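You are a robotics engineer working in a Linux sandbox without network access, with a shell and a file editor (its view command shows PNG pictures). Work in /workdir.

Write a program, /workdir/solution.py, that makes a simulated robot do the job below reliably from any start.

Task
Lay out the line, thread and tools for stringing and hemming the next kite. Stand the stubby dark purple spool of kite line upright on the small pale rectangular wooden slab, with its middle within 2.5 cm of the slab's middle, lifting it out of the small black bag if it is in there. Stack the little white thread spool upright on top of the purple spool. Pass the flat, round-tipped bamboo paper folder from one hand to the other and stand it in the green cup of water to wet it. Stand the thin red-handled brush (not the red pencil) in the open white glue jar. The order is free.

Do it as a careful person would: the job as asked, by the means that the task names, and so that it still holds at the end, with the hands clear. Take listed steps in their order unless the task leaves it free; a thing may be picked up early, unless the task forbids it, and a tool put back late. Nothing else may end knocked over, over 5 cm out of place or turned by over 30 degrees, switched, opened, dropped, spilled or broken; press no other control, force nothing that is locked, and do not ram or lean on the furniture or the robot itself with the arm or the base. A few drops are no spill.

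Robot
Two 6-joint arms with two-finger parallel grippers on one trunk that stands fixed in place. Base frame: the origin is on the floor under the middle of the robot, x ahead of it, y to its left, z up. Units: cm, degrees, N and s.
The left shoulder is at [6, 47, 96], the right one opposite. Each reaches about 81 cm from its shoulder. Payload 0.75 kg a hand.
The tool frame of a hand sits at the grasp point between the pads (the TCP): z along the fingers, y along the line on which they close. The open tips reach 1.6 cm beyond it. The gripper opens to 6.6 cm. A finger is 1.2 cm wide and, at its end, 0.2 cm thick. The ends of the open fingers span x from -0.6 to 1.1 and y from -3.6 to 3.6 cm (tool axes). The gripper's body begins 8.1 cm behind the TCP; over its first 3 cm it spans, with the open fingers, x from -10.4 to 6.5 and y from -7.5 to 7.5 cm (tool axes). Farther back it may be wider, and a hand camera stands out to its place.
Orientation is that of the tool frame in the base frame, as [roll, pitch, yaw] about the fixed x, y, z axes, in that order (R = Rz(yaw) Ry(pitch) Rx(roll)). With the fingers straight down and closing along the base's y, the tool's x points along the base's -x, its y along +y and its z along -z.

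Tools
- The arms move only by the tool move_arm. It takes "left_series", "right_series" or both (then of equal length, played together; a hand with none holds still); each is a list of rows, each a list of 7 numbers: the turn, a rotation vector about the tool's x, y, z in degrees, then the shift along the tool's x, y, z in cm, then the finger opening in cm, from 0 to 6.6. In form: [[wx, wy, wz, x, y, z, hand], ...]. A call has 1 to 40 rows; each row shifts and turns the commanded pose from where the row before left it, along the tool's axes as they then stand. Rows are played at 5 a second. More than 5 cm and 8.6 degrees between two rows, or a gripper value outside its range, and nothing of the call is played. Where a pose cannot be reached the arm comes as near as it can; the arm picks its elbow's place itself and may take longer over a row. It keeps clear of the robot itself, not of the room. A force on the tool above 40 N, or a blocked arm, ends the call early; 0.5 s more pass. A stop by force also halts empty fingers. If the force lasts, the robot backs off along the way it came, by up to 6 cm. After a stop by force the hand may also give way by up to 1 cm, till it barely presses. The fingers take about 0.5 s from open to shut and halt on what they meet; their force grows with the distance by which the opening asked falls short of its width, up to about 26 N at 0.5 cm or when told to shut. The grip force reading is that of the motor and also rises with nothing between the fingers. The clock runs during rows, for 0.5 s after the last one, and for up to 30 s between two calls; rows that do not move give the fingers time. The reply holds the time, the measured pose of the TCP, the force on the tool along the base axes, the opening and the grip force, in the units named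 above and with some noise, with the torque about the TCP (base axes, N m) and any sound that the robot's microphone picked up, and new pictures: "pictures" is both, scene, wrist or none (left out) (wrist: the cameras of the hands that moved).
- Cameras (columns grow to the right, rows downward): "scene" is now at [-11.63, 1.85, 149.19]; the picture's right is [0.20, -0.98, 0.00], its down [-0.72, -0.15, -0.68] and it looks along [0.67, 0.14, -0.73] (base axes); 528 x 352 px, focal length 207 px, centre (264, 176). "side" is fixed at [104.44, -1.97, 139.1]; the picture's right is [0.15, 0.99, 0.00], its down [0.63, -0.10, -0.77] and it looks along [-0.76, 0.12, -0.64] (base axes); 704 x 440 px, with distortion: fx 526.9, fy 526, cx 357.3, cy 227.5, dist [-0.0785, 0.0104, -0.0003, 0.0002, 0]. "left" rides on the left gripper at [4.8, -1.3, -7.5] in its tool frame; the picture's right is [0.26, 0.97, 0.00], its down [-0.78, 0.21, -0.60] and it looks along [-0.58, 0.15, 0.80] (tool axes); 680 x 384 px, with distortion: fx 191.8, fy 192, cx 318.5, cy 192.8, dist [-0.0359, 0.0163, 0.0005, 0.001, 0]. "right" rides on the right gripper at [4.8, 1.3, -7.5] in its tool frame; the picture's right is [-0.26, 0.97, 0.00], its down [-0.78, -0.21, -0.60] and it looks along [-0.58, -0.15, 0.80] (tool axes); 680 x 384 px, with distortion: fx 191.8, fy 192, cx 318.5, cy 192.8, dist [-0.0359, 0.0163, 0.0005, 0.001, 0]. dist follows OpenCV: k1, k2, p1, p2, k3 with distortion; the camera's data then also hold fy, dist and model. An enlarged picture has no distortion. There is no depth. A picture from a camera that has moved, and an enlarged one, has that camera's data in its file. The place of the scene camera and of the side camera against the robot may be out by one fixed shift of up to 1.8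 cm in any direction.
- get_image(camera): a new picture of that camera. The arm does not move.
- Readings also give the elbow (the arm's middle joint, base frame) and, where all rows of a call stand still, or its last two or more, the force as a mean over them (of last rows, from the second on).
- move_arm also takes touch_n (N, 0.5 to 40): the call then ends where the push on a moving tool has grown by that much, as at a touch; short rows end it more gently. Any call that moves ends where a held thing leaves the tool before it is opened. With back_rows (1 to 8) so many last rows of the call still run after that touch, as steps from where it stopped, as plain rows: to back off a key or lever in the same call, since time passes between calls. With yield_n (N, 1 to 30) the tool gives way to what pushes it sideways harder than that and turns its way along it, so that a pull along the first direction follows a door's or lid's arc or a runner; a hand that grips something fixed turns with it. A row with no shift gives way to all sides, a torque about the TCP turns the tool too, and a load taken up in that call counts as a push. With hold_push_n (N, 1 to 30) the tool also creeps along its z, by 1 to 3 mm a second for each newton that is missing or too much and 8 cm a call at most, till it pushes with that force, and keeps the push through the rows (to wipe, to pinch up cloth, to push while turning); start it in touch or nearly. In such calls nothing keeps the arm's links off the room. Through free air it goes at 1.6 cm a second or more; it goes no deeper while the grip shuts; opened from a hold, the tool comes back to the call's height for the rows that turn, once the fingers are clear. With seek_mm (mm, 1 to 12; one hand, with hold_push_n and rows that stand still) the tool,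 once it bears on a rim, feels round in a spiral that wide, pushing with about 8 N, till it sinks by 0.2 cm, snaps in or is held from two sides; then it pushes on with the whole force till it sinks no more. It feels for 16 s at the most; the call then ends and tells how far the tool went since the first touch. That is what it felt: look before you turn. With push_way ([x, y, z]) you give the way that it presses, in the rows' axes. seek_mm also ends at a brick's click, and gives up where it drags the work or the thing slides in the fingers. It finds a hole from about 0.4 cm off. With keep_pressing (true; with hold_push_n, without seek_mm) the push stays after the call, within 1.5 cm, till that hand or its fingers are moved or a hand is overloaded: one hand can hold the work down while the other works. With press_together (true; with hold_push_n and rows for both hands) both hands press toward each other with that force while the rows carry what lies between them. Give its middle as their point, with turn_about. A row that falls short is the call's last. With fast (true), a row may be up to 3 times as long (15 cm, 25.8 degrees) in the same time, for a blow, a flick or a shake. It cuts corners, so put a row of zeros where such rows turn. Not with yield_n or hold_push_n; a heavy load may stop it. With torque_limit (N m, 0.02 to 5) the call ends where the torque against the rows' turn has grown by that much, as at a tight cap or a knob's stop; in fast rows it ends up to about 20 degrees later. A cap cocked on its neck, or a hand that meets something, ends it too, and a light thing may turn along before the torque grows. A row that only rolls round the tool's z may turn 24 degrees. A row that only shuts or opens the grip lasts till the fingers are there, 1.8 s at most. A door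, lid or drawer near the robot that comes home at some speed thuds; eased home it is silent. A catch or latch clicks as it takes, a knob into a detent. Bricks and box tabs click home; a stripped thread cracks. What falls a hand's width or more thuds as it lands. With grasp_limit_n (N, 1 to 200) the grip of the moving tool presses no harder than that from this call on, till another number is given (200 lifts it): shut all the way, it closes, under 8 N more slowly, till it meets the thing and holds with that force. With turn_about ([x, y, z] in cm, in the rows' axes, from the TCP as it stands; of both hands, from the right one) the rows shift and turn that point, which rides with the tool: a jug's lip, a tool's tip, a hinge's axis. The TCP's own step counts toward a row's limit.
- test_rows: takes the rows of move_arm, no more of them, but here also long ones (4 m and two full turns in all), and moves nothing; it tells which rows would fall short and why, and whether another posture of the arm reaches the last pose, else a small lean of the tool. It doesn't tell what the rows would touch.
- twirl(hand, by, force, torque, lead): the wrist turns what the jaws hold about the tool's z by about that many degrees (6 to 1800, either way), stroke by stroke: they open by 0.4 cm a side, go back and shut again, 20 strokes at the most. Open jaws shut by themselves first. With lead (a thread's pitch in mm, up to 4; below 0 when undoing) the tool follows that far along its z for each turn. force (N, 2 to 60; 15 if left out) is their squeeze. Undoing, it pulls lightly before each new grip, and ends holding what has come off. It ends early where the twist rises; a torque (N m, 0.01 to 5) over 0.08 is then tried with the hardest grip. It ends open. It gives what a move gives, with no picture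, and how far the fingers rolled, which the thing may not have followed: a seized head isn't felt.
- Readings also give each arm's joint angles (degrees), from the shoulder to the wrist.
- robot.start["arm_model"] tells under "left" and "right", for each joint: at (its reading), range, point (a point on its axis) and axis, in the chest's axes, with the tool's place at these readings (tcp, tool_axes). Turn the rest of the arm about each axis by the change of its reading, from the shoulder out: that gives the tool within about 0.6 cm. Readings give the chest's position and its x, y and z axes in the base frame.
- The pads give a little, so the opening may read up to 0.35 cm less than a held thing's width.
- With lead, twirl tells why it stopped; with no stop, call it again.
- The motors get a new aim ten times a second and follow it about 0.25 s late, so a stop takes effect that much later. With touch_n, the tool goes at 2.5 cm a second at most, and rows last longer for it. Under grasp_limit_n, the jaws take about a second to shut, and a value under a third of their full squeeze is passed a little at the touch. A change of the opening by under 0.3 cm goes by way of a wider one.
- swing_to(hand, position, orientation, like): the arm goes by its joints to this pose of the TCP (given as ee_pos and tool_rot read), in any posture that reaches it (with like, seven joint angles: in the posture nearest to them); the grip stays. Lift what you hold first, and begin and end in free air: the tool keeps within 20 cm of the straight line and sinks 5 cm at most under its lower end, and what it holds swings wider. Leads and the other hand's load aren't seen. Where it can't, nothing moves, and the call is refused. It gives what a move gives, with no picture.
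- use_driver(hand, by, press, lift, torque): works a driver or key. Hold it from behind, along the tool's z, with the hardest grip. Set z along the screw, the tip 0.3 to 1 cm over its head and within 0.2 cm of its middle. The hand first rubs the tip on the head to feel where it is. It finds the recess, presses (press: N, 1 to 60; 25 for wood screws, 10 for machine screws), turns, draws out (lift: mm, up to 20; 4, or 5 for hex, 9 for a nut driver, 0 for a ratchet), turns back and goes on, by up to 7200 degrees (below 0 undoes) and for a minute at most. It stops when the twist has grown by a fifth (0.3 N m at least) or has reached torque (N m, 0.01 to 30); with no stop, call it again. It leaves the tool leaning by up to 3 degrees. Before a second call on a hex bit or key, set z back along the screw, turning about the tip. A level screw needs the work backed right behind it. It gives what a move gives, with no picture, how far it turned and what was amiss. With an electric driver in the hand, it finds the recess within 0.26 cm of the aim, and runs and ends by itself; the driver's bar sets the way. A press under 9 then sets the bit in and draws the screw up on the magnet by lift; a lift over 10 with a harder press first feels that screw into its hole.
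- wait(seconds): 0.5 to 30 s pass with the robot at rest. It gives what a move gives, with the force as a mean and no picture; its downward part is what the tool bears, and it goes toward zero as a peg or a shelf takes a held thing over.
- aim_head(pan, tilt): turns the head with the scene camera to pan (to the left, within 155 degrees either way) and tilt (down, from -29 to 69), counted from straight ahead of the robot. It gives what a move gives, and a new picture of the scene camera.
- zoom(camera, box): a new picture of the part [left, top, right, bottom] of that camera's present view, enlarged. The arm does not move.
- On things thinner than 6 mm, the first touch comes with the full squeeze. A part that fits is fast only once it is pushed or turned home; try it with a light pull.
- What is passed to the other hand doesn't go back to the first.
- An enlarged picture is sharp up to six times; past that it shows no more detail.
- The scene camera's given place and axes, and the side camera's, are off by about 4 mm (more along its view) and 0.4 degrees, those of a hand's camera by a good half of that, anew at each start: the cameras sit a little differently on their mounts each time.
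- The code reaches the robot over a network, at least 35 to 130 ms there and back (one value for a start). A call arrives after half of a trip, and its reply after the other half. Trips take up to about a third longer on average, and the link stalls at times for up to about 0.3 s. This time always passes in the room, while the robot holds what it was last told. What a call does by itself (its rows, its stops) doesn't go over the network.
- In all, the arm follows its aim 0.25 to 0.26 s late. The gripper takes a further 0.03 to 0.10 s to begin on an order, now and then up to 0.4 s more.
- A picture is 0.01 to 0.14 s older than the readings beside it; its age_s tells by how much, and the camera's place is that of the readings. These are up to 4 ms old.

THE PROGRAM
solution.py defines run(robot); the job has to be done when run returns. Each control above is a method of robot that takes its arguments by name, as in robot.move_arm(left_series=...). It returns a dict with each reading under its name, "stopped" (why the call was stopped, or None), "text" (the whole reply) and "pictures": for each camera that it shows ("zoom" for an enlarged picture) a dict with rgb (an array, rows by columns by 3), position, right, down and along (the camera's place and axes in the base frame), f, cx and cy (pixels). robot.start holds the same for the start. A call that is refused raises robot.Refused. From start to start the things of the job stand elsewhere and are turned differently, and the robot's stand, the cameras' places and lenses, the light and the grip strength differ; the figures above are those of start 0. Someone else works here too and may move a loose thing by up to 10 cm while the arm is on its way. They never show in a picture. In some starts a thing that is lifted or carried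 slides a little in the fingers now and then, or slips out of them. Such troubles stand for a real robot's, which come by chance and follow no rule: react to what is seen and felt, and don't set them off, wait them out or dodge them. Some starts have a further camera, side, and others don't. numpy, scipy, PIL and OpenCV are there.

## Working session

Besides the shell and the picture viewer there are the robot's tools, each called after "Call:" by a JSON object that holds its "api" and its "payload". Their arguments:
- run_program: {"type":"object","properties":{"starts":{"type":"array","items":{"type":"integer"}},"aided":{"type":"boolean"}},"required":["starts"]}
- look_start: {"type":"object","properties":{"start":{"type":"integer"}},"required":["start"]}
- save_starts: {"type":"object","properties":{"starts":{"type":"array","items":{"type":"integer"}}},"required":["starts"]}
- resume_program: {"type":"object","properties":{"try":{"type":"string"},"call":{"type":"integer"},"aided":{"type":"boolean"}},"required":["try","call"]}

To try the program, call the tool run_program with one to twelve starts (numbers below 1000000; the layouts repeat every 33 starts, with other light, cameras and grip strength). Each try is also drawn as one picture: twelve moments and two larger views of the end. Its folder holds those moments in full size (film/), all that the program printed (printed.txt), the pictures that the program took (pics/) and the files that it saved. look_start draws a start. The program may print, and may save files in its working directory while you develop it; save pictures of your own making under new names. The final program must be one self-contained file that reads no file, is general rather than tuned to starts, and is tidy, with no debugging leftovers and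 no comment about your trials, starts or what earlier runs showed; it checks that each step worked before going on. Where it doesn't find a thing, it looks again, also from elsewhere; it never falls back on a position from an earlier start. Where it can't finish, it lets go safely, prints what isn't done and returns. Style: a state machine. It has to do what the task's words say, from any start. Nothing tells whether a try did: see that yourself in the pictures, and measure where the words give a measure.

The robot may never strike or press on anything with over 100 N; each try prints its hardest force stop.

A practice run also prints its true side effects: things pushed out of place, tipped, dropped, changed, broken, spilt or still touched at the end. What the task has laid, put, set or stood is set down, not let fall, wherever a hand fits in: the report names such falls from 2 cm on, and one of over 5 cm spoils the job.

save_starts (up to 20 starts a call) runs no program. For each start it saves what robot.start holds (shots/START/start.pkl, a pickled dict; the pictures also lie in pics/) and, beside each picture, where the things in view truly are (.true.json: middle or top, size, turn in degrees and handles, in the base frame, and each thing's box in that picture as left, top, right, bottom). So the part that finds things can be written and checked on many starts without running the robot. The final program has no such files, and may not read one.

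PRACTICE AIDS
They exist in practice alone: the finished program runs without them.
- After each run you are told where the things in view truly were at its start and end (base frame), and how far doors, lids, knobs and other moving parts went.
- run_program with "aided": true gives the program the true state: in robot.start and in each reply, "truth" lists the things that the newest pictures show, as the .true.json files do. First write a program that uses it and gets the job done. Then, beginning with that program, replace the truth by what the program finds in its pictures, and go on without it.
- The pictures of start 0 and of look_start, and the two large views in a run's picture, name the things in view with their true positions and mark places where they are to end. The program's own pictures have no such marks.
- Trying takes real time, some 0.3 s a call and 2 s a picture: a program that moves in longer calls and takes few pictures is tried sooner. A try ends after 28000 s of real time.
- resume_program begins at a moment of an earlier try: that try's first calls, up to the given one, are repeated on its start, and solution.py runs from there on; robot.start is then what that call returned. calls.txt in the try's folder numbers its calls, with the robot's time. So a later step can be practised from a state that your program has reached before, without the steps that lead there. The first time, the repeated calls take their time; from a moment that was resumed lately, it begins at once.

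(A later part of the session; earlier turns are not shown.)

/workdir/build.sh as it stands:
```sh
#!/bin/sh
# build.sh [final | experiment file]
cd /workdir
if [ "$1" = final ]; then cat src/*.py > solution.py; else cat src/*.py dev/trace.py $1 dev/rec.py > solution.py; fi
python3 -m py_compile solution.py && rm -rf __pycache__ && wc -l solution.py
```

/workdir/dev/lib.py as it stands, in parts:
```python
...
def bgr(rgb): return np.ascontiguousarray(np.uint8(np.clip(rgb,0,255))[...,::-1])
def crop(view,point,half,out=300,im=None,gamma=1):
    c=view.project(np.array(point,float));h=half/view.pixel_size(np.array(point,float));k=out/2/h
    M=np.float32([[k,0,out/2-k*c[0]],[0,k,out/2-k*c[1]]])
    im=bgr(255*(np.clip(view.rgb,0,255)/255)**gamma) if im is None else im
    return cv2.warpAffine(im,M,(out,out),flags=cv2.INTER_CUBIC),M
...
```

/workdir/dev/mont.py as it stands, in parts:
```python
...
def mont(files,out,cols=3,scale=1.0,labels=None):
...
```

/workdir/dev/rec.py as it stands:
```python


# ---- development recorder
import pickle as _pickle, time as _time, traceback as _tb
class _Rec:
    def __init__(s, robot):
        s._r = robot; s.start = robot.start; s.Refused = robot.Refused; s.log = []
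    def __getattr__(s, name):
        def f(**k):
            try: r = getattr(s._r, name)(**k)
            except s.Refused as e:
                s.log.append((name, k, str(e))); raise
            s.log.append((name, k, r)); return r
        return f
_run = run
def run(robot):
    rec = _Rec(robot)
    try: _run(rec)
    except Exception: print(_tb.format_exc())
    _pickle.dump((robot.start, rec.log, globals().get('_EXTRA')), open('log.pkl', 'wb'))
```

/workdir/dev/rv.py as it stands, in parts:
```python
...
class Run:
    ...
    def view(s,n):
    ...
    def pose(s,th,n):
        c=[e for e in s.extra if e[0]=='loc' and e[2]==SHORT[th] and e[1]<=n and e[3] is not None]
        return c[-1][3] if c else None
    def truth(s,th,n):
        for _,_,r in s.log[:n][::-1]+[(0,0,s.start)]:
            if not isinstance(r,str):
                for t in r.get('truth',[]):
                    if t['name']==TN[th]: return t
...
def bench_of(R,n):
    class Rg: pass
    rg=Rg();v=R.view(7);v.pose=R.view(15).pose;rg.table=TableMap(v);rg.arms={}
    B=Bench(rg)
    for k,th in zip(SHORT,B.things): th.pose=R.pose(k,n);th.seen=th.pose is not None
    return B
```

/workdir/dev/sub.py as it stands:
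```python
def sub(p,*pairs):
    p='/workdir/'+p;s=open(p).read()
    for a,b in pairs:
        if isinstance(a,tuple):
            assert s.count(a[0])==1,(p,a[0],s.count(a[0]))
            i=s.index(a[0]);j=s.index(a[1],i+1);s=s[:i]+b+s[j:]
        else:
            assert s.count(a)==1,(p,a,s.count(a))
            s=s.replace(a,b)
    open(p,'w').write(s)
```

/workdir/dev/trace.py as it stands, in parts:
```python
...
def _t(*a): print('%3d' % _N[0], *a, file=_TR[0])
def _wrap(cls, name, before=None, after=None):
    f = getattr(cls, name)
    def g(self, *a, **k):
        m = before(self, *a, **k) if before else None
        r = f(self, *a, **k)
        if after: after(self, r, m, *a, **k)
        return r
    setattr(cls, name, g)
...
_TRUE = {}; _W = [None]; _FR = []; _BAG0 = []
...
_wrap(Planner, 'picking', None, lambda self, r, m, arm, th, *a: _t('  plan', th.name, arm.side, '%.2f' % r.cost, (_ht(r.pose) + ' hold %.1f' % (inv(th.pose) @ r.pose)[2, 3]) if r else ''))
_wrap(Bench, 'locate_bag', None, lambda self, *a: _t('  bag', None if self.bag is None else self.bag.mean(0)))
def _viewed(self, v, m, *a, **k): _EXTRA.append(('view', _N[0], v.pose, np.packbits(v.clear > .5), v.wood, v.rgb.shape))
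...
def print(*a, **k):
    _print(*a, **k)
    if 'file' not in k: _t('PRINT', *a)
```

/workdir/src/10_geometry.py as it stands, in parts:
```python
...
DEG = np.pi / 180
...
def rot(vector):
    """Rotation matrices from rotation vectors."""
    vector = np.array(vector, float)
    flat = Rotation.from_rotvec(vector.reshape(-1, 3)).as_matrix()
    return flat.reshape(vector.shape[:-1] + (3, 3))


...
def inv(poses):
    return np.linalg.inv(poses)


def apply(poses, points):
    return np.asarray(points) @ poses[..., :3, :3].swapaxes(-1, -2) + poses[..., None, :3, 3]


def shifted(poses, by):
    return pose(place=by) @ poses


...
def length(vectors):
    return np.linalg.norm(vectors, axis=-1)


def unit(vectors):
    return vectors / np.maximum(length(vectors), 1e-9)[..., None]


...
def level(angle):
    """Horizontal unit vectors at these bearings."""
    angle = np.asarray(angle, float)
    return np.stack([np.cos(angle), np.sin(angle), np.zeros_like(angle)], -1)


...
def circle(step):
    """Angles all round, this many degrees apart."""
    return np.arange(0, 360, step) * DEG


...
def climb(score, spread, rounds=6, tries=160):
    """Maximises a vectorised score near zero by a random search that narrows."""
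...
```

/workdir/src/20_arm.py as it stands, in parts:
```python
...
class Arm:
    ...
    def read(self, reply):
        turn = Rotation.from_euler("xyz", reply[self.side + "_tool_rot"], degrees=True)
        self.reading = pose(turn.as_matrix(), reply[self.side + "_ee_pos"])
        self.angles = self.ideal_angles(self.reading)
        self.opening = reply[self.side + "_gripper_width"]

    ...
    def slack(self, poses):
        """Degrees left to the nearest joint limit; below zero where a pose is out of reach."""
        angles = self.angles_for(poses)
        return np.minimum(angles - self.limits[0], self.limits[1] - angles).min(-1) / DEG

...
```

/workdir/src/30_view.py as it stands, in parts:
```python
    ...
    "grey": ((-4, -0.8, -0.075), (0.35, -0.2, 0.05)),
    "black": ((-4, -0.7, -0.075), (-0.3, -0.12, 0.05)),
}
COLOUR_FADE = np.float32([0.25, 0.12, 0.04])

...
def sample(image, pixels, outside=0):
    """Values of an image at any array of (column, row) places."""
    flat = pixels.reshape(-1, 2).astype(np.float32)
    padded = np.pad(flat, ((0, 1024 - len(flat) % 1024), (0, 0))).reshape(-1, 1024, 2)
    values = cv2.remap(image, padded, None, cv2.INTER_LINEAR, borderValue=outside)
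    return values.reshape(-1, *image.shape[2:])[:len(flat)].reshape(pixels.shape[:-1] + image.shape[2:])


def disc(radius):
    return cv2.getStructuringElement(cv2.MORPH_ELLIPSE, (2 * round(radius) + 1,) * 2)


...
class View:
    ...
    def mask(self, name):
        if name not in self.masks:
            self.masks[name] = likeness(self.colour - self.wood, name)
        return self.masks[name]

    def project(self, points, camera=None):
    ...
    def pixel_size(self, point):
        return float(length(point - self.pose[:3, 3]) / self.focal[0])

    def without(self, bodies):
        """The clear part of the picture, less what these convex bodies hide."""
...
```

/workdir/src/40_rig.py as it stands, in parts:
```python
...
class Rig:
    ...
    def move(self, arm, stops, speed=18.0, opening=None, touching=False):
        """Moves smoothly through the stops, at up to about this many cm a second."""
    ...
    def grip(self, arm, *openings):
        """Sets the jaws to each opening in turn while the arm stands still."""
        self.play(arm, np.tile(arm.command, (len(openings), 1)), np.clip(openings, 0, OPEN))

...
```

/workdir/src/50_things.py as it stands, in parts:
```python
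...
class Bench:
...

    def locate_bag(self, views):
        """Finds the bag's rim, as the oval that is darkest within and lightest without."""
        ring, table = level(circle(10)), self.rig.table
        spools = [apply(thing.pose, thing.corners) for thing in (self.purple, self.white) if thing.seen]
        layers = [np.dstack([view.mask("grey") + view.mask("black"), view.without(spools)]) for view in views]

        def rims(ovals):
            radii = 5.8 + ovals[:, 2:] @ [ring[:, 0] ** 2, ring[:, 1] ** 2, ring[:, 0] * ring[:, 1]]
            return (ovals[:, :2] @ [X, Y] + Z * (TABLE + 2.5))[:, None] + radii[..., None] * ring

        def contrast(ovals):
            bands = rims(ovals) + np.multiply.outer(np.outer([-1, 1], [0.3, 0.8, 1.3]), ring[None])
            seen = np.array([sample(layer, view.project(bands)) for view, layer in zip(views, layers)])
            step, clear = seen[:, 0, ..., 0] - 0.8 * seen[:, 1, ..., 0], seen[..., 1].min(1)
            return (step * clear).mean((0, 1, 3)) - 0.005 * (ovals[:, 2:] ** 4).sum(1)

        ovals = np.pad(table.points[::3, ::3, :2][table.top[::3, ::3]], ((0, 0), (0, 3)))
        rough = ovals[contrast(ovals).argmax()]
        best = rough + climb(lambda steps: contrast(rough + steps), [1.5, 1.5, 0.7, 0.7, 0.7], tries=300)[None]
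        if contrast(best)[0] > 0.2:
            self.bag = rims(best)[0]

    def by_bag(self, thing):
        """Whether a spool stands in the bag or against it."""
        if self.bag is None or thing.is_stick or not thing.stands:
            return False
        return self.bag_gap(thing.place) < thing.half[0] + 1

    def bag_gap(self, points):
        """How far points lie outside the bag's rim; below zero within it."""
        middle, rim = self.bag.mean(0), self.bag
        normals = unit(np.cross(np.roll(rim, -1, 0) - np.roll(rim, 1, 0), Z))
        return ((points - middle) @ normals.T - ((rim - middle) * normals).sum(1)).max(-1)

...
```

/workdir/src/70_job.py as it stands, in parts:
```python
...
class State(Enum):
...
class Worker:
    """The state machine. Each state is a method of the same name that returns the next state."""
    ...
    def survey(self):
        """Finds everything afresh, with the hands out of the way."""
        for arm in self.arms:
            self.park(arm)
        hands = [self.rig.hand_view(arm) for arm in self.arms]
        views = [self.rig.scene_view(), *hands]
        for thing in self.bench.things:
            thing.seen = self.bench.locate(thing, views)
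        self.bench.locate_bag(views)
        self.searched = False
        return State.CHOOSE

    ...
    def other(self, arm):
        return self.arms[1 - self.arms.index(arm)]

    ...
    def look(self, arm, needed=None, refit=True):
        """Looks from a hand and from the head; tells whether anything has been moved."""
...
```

View /tmp/a.png

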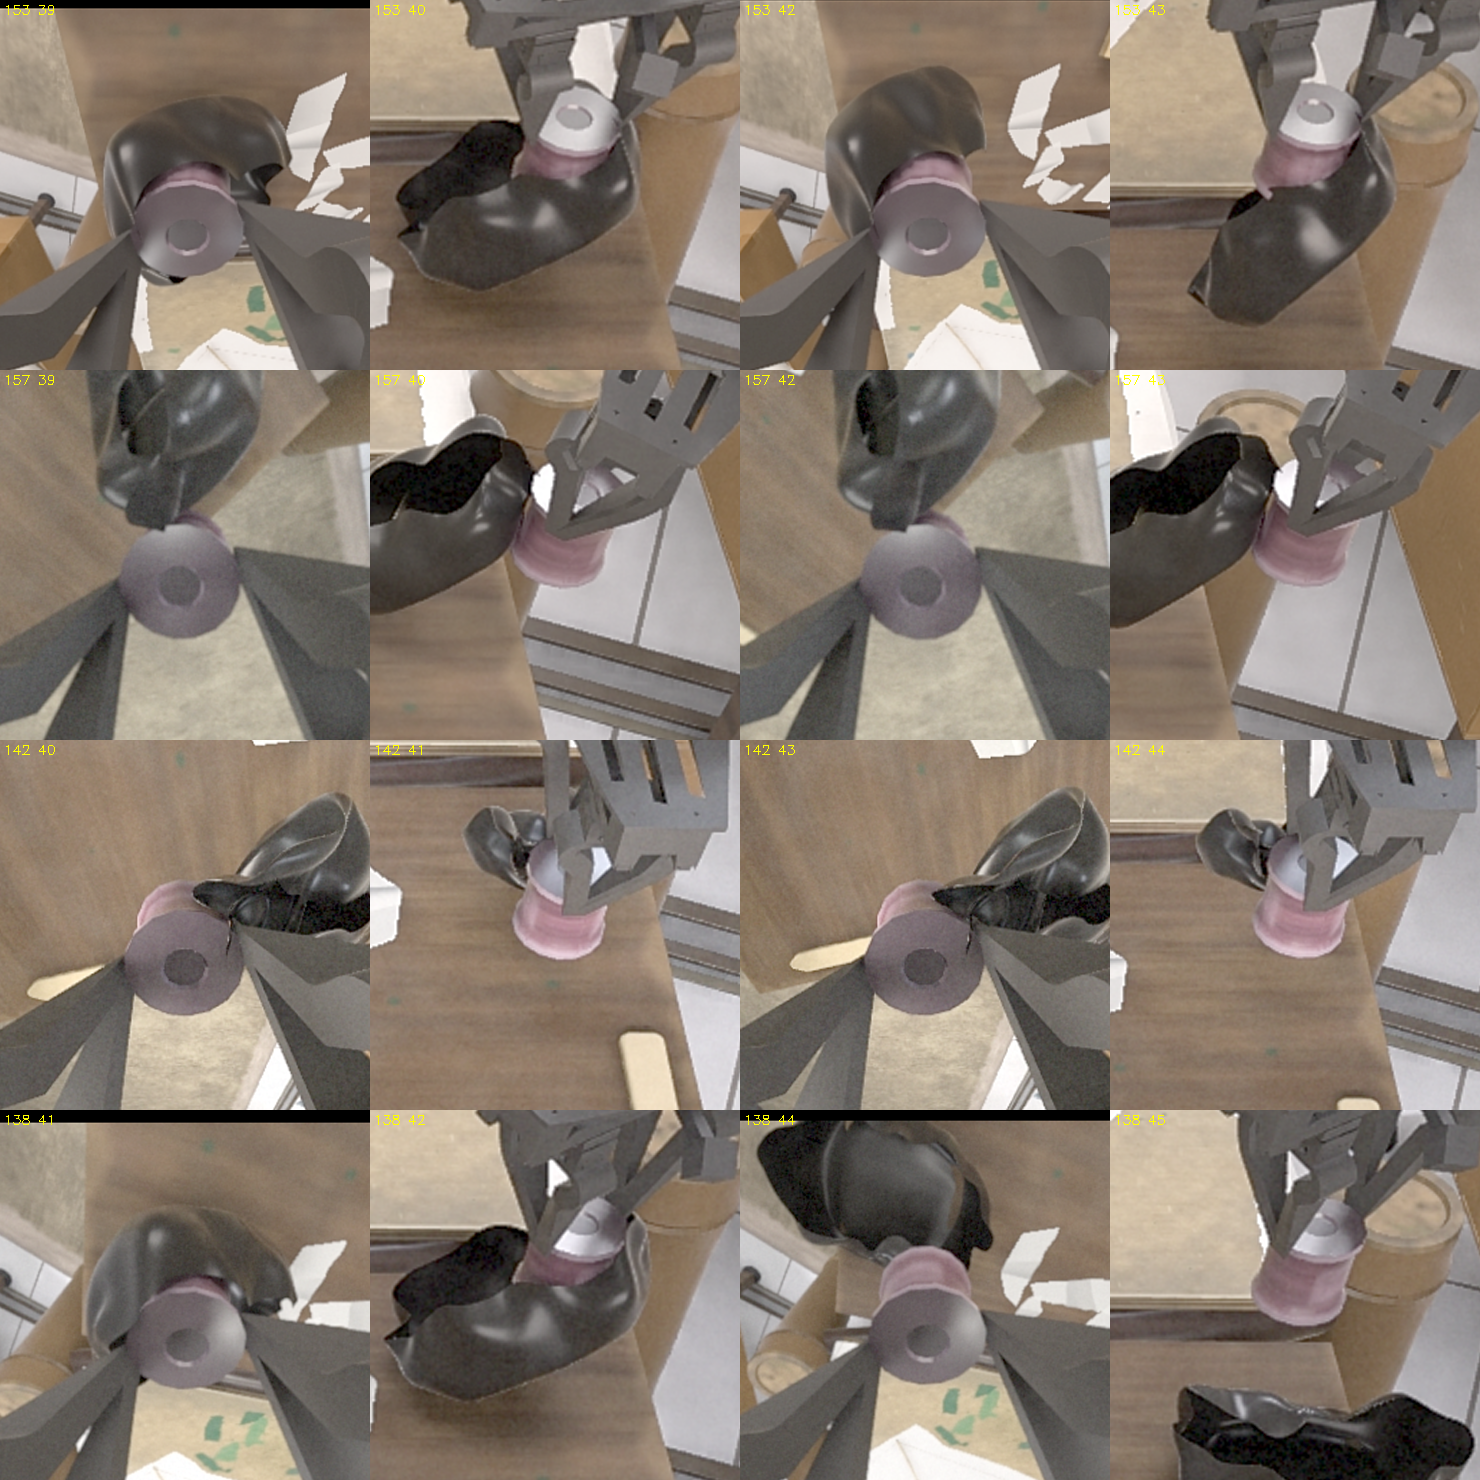

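```bash
cd /workdir; cat > /tmp/v.py <<'E'
exec(open('/workdir/dev/rv.py').read())
ims=[]
for s in ('009_start134','008_start106','009_start157'):
    R=Run(s);B=bench_of(R,16);V=[R.view(n) for n in (15,10,11)];B.locate_bag(V)
    c=B.bag.mean(0)
    for v in (V[0],V[2]):
        for im in (None,bgr(np.dstack([v.mask('grey')+v.mask('black')]*3)*127)):
            im,M=crop(v,c,10,300,im=im,gamma=.7)
            for p in v.project(B.bag): cv2.circle(im,tuple(np.int32((M@np.r_[p,1])).tolist()),2,(0,255,0),-1)
            ims.append(im)
mont(ims,'/tmp/a.png',4)
E
python3 /tmp/v.py
```

```text
(no output)
```

View /tmp/a.png

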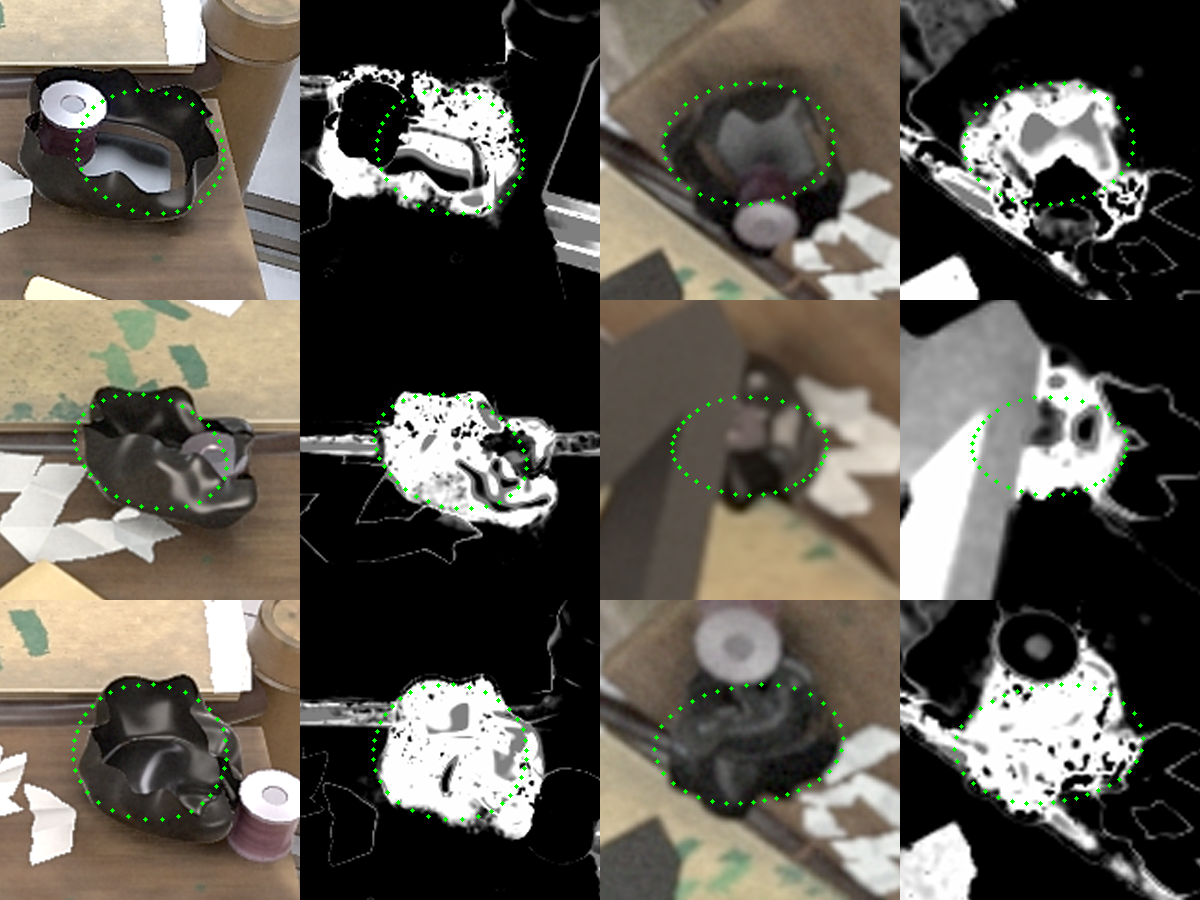

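```bash
cd /workdir; python3 - <<'E'
exec(open('dev/sub.py').read())
sub('src/50_things.py',(('    def locate_bag','    def by_bag'),'''    def find_bag(self, views):
        """The bag's rim, as the oval that holds the most of its colour and the least of any other."""
        ring, table = level(circle(10)), self.rig.table
        spools = [apply(thing.pose, thing.corners) for thing in (self.purple, self.white) if thing.seen]
        dark, clear = 0, 1e-3
        for view in views:
            pixels = view.project(table.points + 2.5 * Z)
            shown = sample(view.without(spools), pixels) / view.pixel_size(table.points.mean((0, 1)))
            dark += shown * sample(np.max([view.mask("black"), view.mask("dark"), view.mask("grey") / 2], 0), pixels)
            clear += shown
        gain = np.float32((dark / clear - 0.35) * (clear > 0.1))
        rough = np.where(table.top, cv2.filter2D(gain, -1, disc(15)), 0)
        middle = table.points[np.unravel_index(rough.argmax(), rough.shape)]
        near = length(table.points - middle) < 11

        def radii(ovals, ways):
            x, y = ways[..., 0], ways[..., 1]
            return 6.2 + ovals[..., 2:3] * x * x + ovals[..., 3:4] * y * y + ovals[..., 4:] * x * y

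        def content(ovals):
            offsets = table.points[near] - middle - ovals[:, None, :2] @ [X, Y]
            inside = np.clip(radii(ovals, unit(offsets)) - length(offsets) + 0.5, 0, 1)
            return inside @ gain[near] - 4 * (ovals[:, 2:] ** 4).sum(1)

        best = climb(content, [1, 1, 0.7, 0.7, 0.7])
        rim = middle + np.r_[best[:2], 2.5] + radii(best, ring)[:, None] * ring
        return rim if content(best[None])[0] > 100 else None

'''))
sub('src/30_view.py',('''    "black": ((-4, -0.7, -0.075), (-0.3, -0.12, 0.05)),
''','''    "black": ((-4, -0.7, -0.075), (-0.3, -0.12, 0.05)),
    "dark": ((-5, -1, -0.2), (-0.9, 0, 0.2)),
'''))
sub('src/70_job.py',('self.bench.locate_bag(views)','self.bench.bag = self.bench.find_bag(views)'))
sub('dev/trace.py',("_wrap(Bench, 'locate_bag', None, lambda self, *a: _t('  bag', None if self.bag is None else self.bag.mean(0)))","_wrap(Bench, 'find_bag', None, lambda self, r, *a: _t('  bag', None if r is None else r.mean(0)))"))
E
cat > /tmp/t.py <<'E'
exec(open('/workdir/dev/rv.py').read())
ims=[]
for d in sorted(glob.glob('/workdir/runs/00[789]*')):
    R=Run(d.split('/')[-1]);B=bench_of(R,16);V=[R.view(n) for n in (15,10,11)];t=time.time();B.bag=B.find_bag(V)
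    t=time.time()-t;b1=B.find_bag(V[:1])
    print(R.name[-3:],(B.bag.mean(0)-B.purple.place-R.truth('bag',16)['centre']+R.truth('purple',16)['centre'])[:2],(b1-B.bag).mean(0)[:2],np.ptp(B.bag,axis=0)[:2],'gap %.1f'%B.bag_gap(B.purple.place),'%.1fs'%t)
    v=V[0];im,M=crop(v,B.bag.mean(0),10,200,gamma=.7)
    for p in v.project(B.bag): cv2.circle(im,tuple(np.int32((M@np.r_[p,1])).tolist()),1,(0,255,0),-1)
    for p in v.project(b1): cv2.circle(im,tuple(np.int32((M@np.r_[p,1])).tolist()),1,(0,0,255),-1)
    ims.append(im)
mont(ims,'/tmp/a.png',6)
E
python3 /tmp/t.py
```

```text
100 [ 0.30  0.11] [ 0.04 -0.05] [ 13.81  13.85] gap 1.3 0.5s
t99 [ 0.52 -0.02] [-0.08 -0.05] [ 13.46  13.93] gap -3.0 0.3s
101 [ 0.37 -0.17] [ 0.05  0.27] [ 13.46  13.68] gap -3.4 0.3s
103 [ 0.29 -0.08] [-0.02  0.05] [ 13.58  14.12] gap 1.7 0.3s
106 [ 0.62  0.75] [-0.17 -0.31] [ 12.09  12.82] gap -3.2 0.4s
109 [ 1.26 -0.15] [ 0.29  0.02] [ 14.27  12.31] gap 0.1 0.4s
111 [ 0.69 -0.86] [ 0.21 -0.27] [ 12.34  13.01] gap 3.5 0.4s
112 [ 0.39  0.09] [ 0.11  0.06] [ 13.64  14.02] gap 1.8 0.4s
113 [ 0.11  0.15] [ 0.01 -0.06] [ 13.95  14.12] gap 5.3 0.4s
119 [ 0.45 -0.03] [-0.05  0.03] [ 13.92  13.61] gap -5.1 0.4s
134 [ 0.36 -0.23] [ 0.00  0.18] [ 13.68  13.77] gap -3.3 0.4s
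138 [ 0.71  0.32] [-0.20 -0.21] [ 12.88  13.92] gap -1.9 0.4s
139 [ 0.73  0.79] [-0.26 -0.33] [ 12.82  13.21] gap -3.4 0.4s
142 [ 1.10 -0.19] [ 0.28 -0.06] [ 13.71  12.09] gap 0.1 0.4s
150 [ 0.50  0.32] [-0.09 -0.08] [ 13.35  13.50] gap -2.9 0.4s
153 [ 0.67  0.15] [-0.19 -0.01] [ 12.52  13.55] gap -2.1 0.5s
156 [ 0.54 -0.40] [-0.08  0.11] [ 13.89  12.92] gap -3.8 0.4s
157 [ 0.85  0.22] [ 0.07  0.19] [ 13.80  12.94] gap 0.7 0.4s
```

View /tmp/a.png

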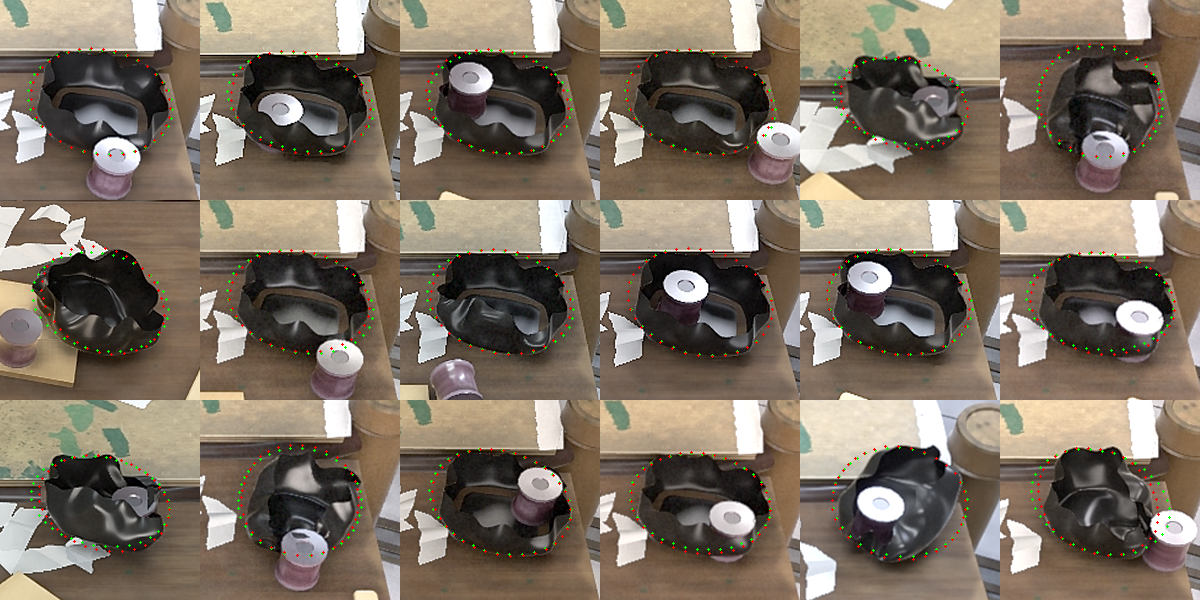

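```bash
cd /workdir; sed -i 's|(dark / clear - 0.35)|(dark / clear - 0.45)|; s|content(best\[None\])\[0\] > 100|content(best[None])[0] > 60|' src/50_things.py; python3 /tmp/t.py | awk '{printf "%s %s; ", $1,$(NF-1)}'; cat > dev/exp_bag.py <<'E'


_init = Worker.__init__
def _i2(self, r):
    _init(self, r); self.steps = self.steps[2:3]
Worker.__init__ = _i2
def _unbag(self):
    rig, arm, thing, bag = self.rig, self.arm, self.step.thing, self.bench.bag
    def d(): return _TRUE['small open bag']['centre'] - _BAG0[0]
    start = arm.pose; c = pose(place=thing.place); out = []
    def turned_by(v, h): return shifted(c @ pose(rot(v)) @ inv(c) @ start, h * Z)
    def test(name):
        rig.move(arm, [shifted(start, 4 * Z)], 4); self.look(arm, refit=False)
        if d()[2] < .9: rig.move(arm, [shifted(start, 7.5 * Z)], 4); self.look(arm, refit=False); name += '^'
        out.append('%s %s' % (name, np.round(d(), 1))); _t('TEST', out[-1])
        return d()[2] < .7
    def regrip(a):
        nonlocal start
        rig.move(arm, [start], 4); rig.grip(arm, 4.6, 5.2)
        rig.move(arm, [shifted(start, 3 * Z)], 5)
        start = turned_by(a * DEG * Z, 0)
        rig.move(arm, [shifted(start, 3 * Z)], 10); rig.grip(arm, 1.5)
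        rig.move(arm, [shifted(start, 1.1 * Z)], 4); rig.grip(arm, 2.5, 3.5, 5.2); rig.move(arm, [start], 4); rig.grip(arm, 0, 0)
    def twist(): rig.move(arm, [turned_by(0 * Z, 0), turned_by(50 * DEG * Z, -.3), turned_by(-50 * DEG * Z, -.3), start], 6, touching=True)
    def rock():
        for v in (start[:3, 1] * 50, -start[:3, 1] * 45, start[:3, 0] * 40, -start[:3, 0] * 40):
            while arm.slack(turned_by(v * DEG, 3)) < 2: v = v * .9
            rig.move(arm, [turned_by(v * DEG / 2, 3), turned_by(v * DEG, 3)], 8); rig.move(arm, [turned_by(0 * Z, 3)], 8)
    test('base') or regrip(50) or test('re+') or regrip(-100) or test('re-') or rock() or test('rock') or twist() or test('twist')
    print(' | '.join(out), 'gap %.1f' % self.bench.bag_gap(thing.place))
    return State.FINISH
Worker.unbag = _unbag
Worker.place = lambda self: State.FINISH
Worker.finish = lambda self: None
E
./build.sh dev/exp_bag.py
```

```text
100 1.3; t99 -2.8; 101 -2.8; 103 1.8; 106 -2.8; 109 -0.0; 111 4.2; 112 1.9; 113 5.4; 119 -4.9; 134 -2.9; 138 -1.7; 139 -3.1; 142 0.1; 150 -2.8; 153 -2.0; 156 -3.6; 157 1.1; 1670 solution.py
```

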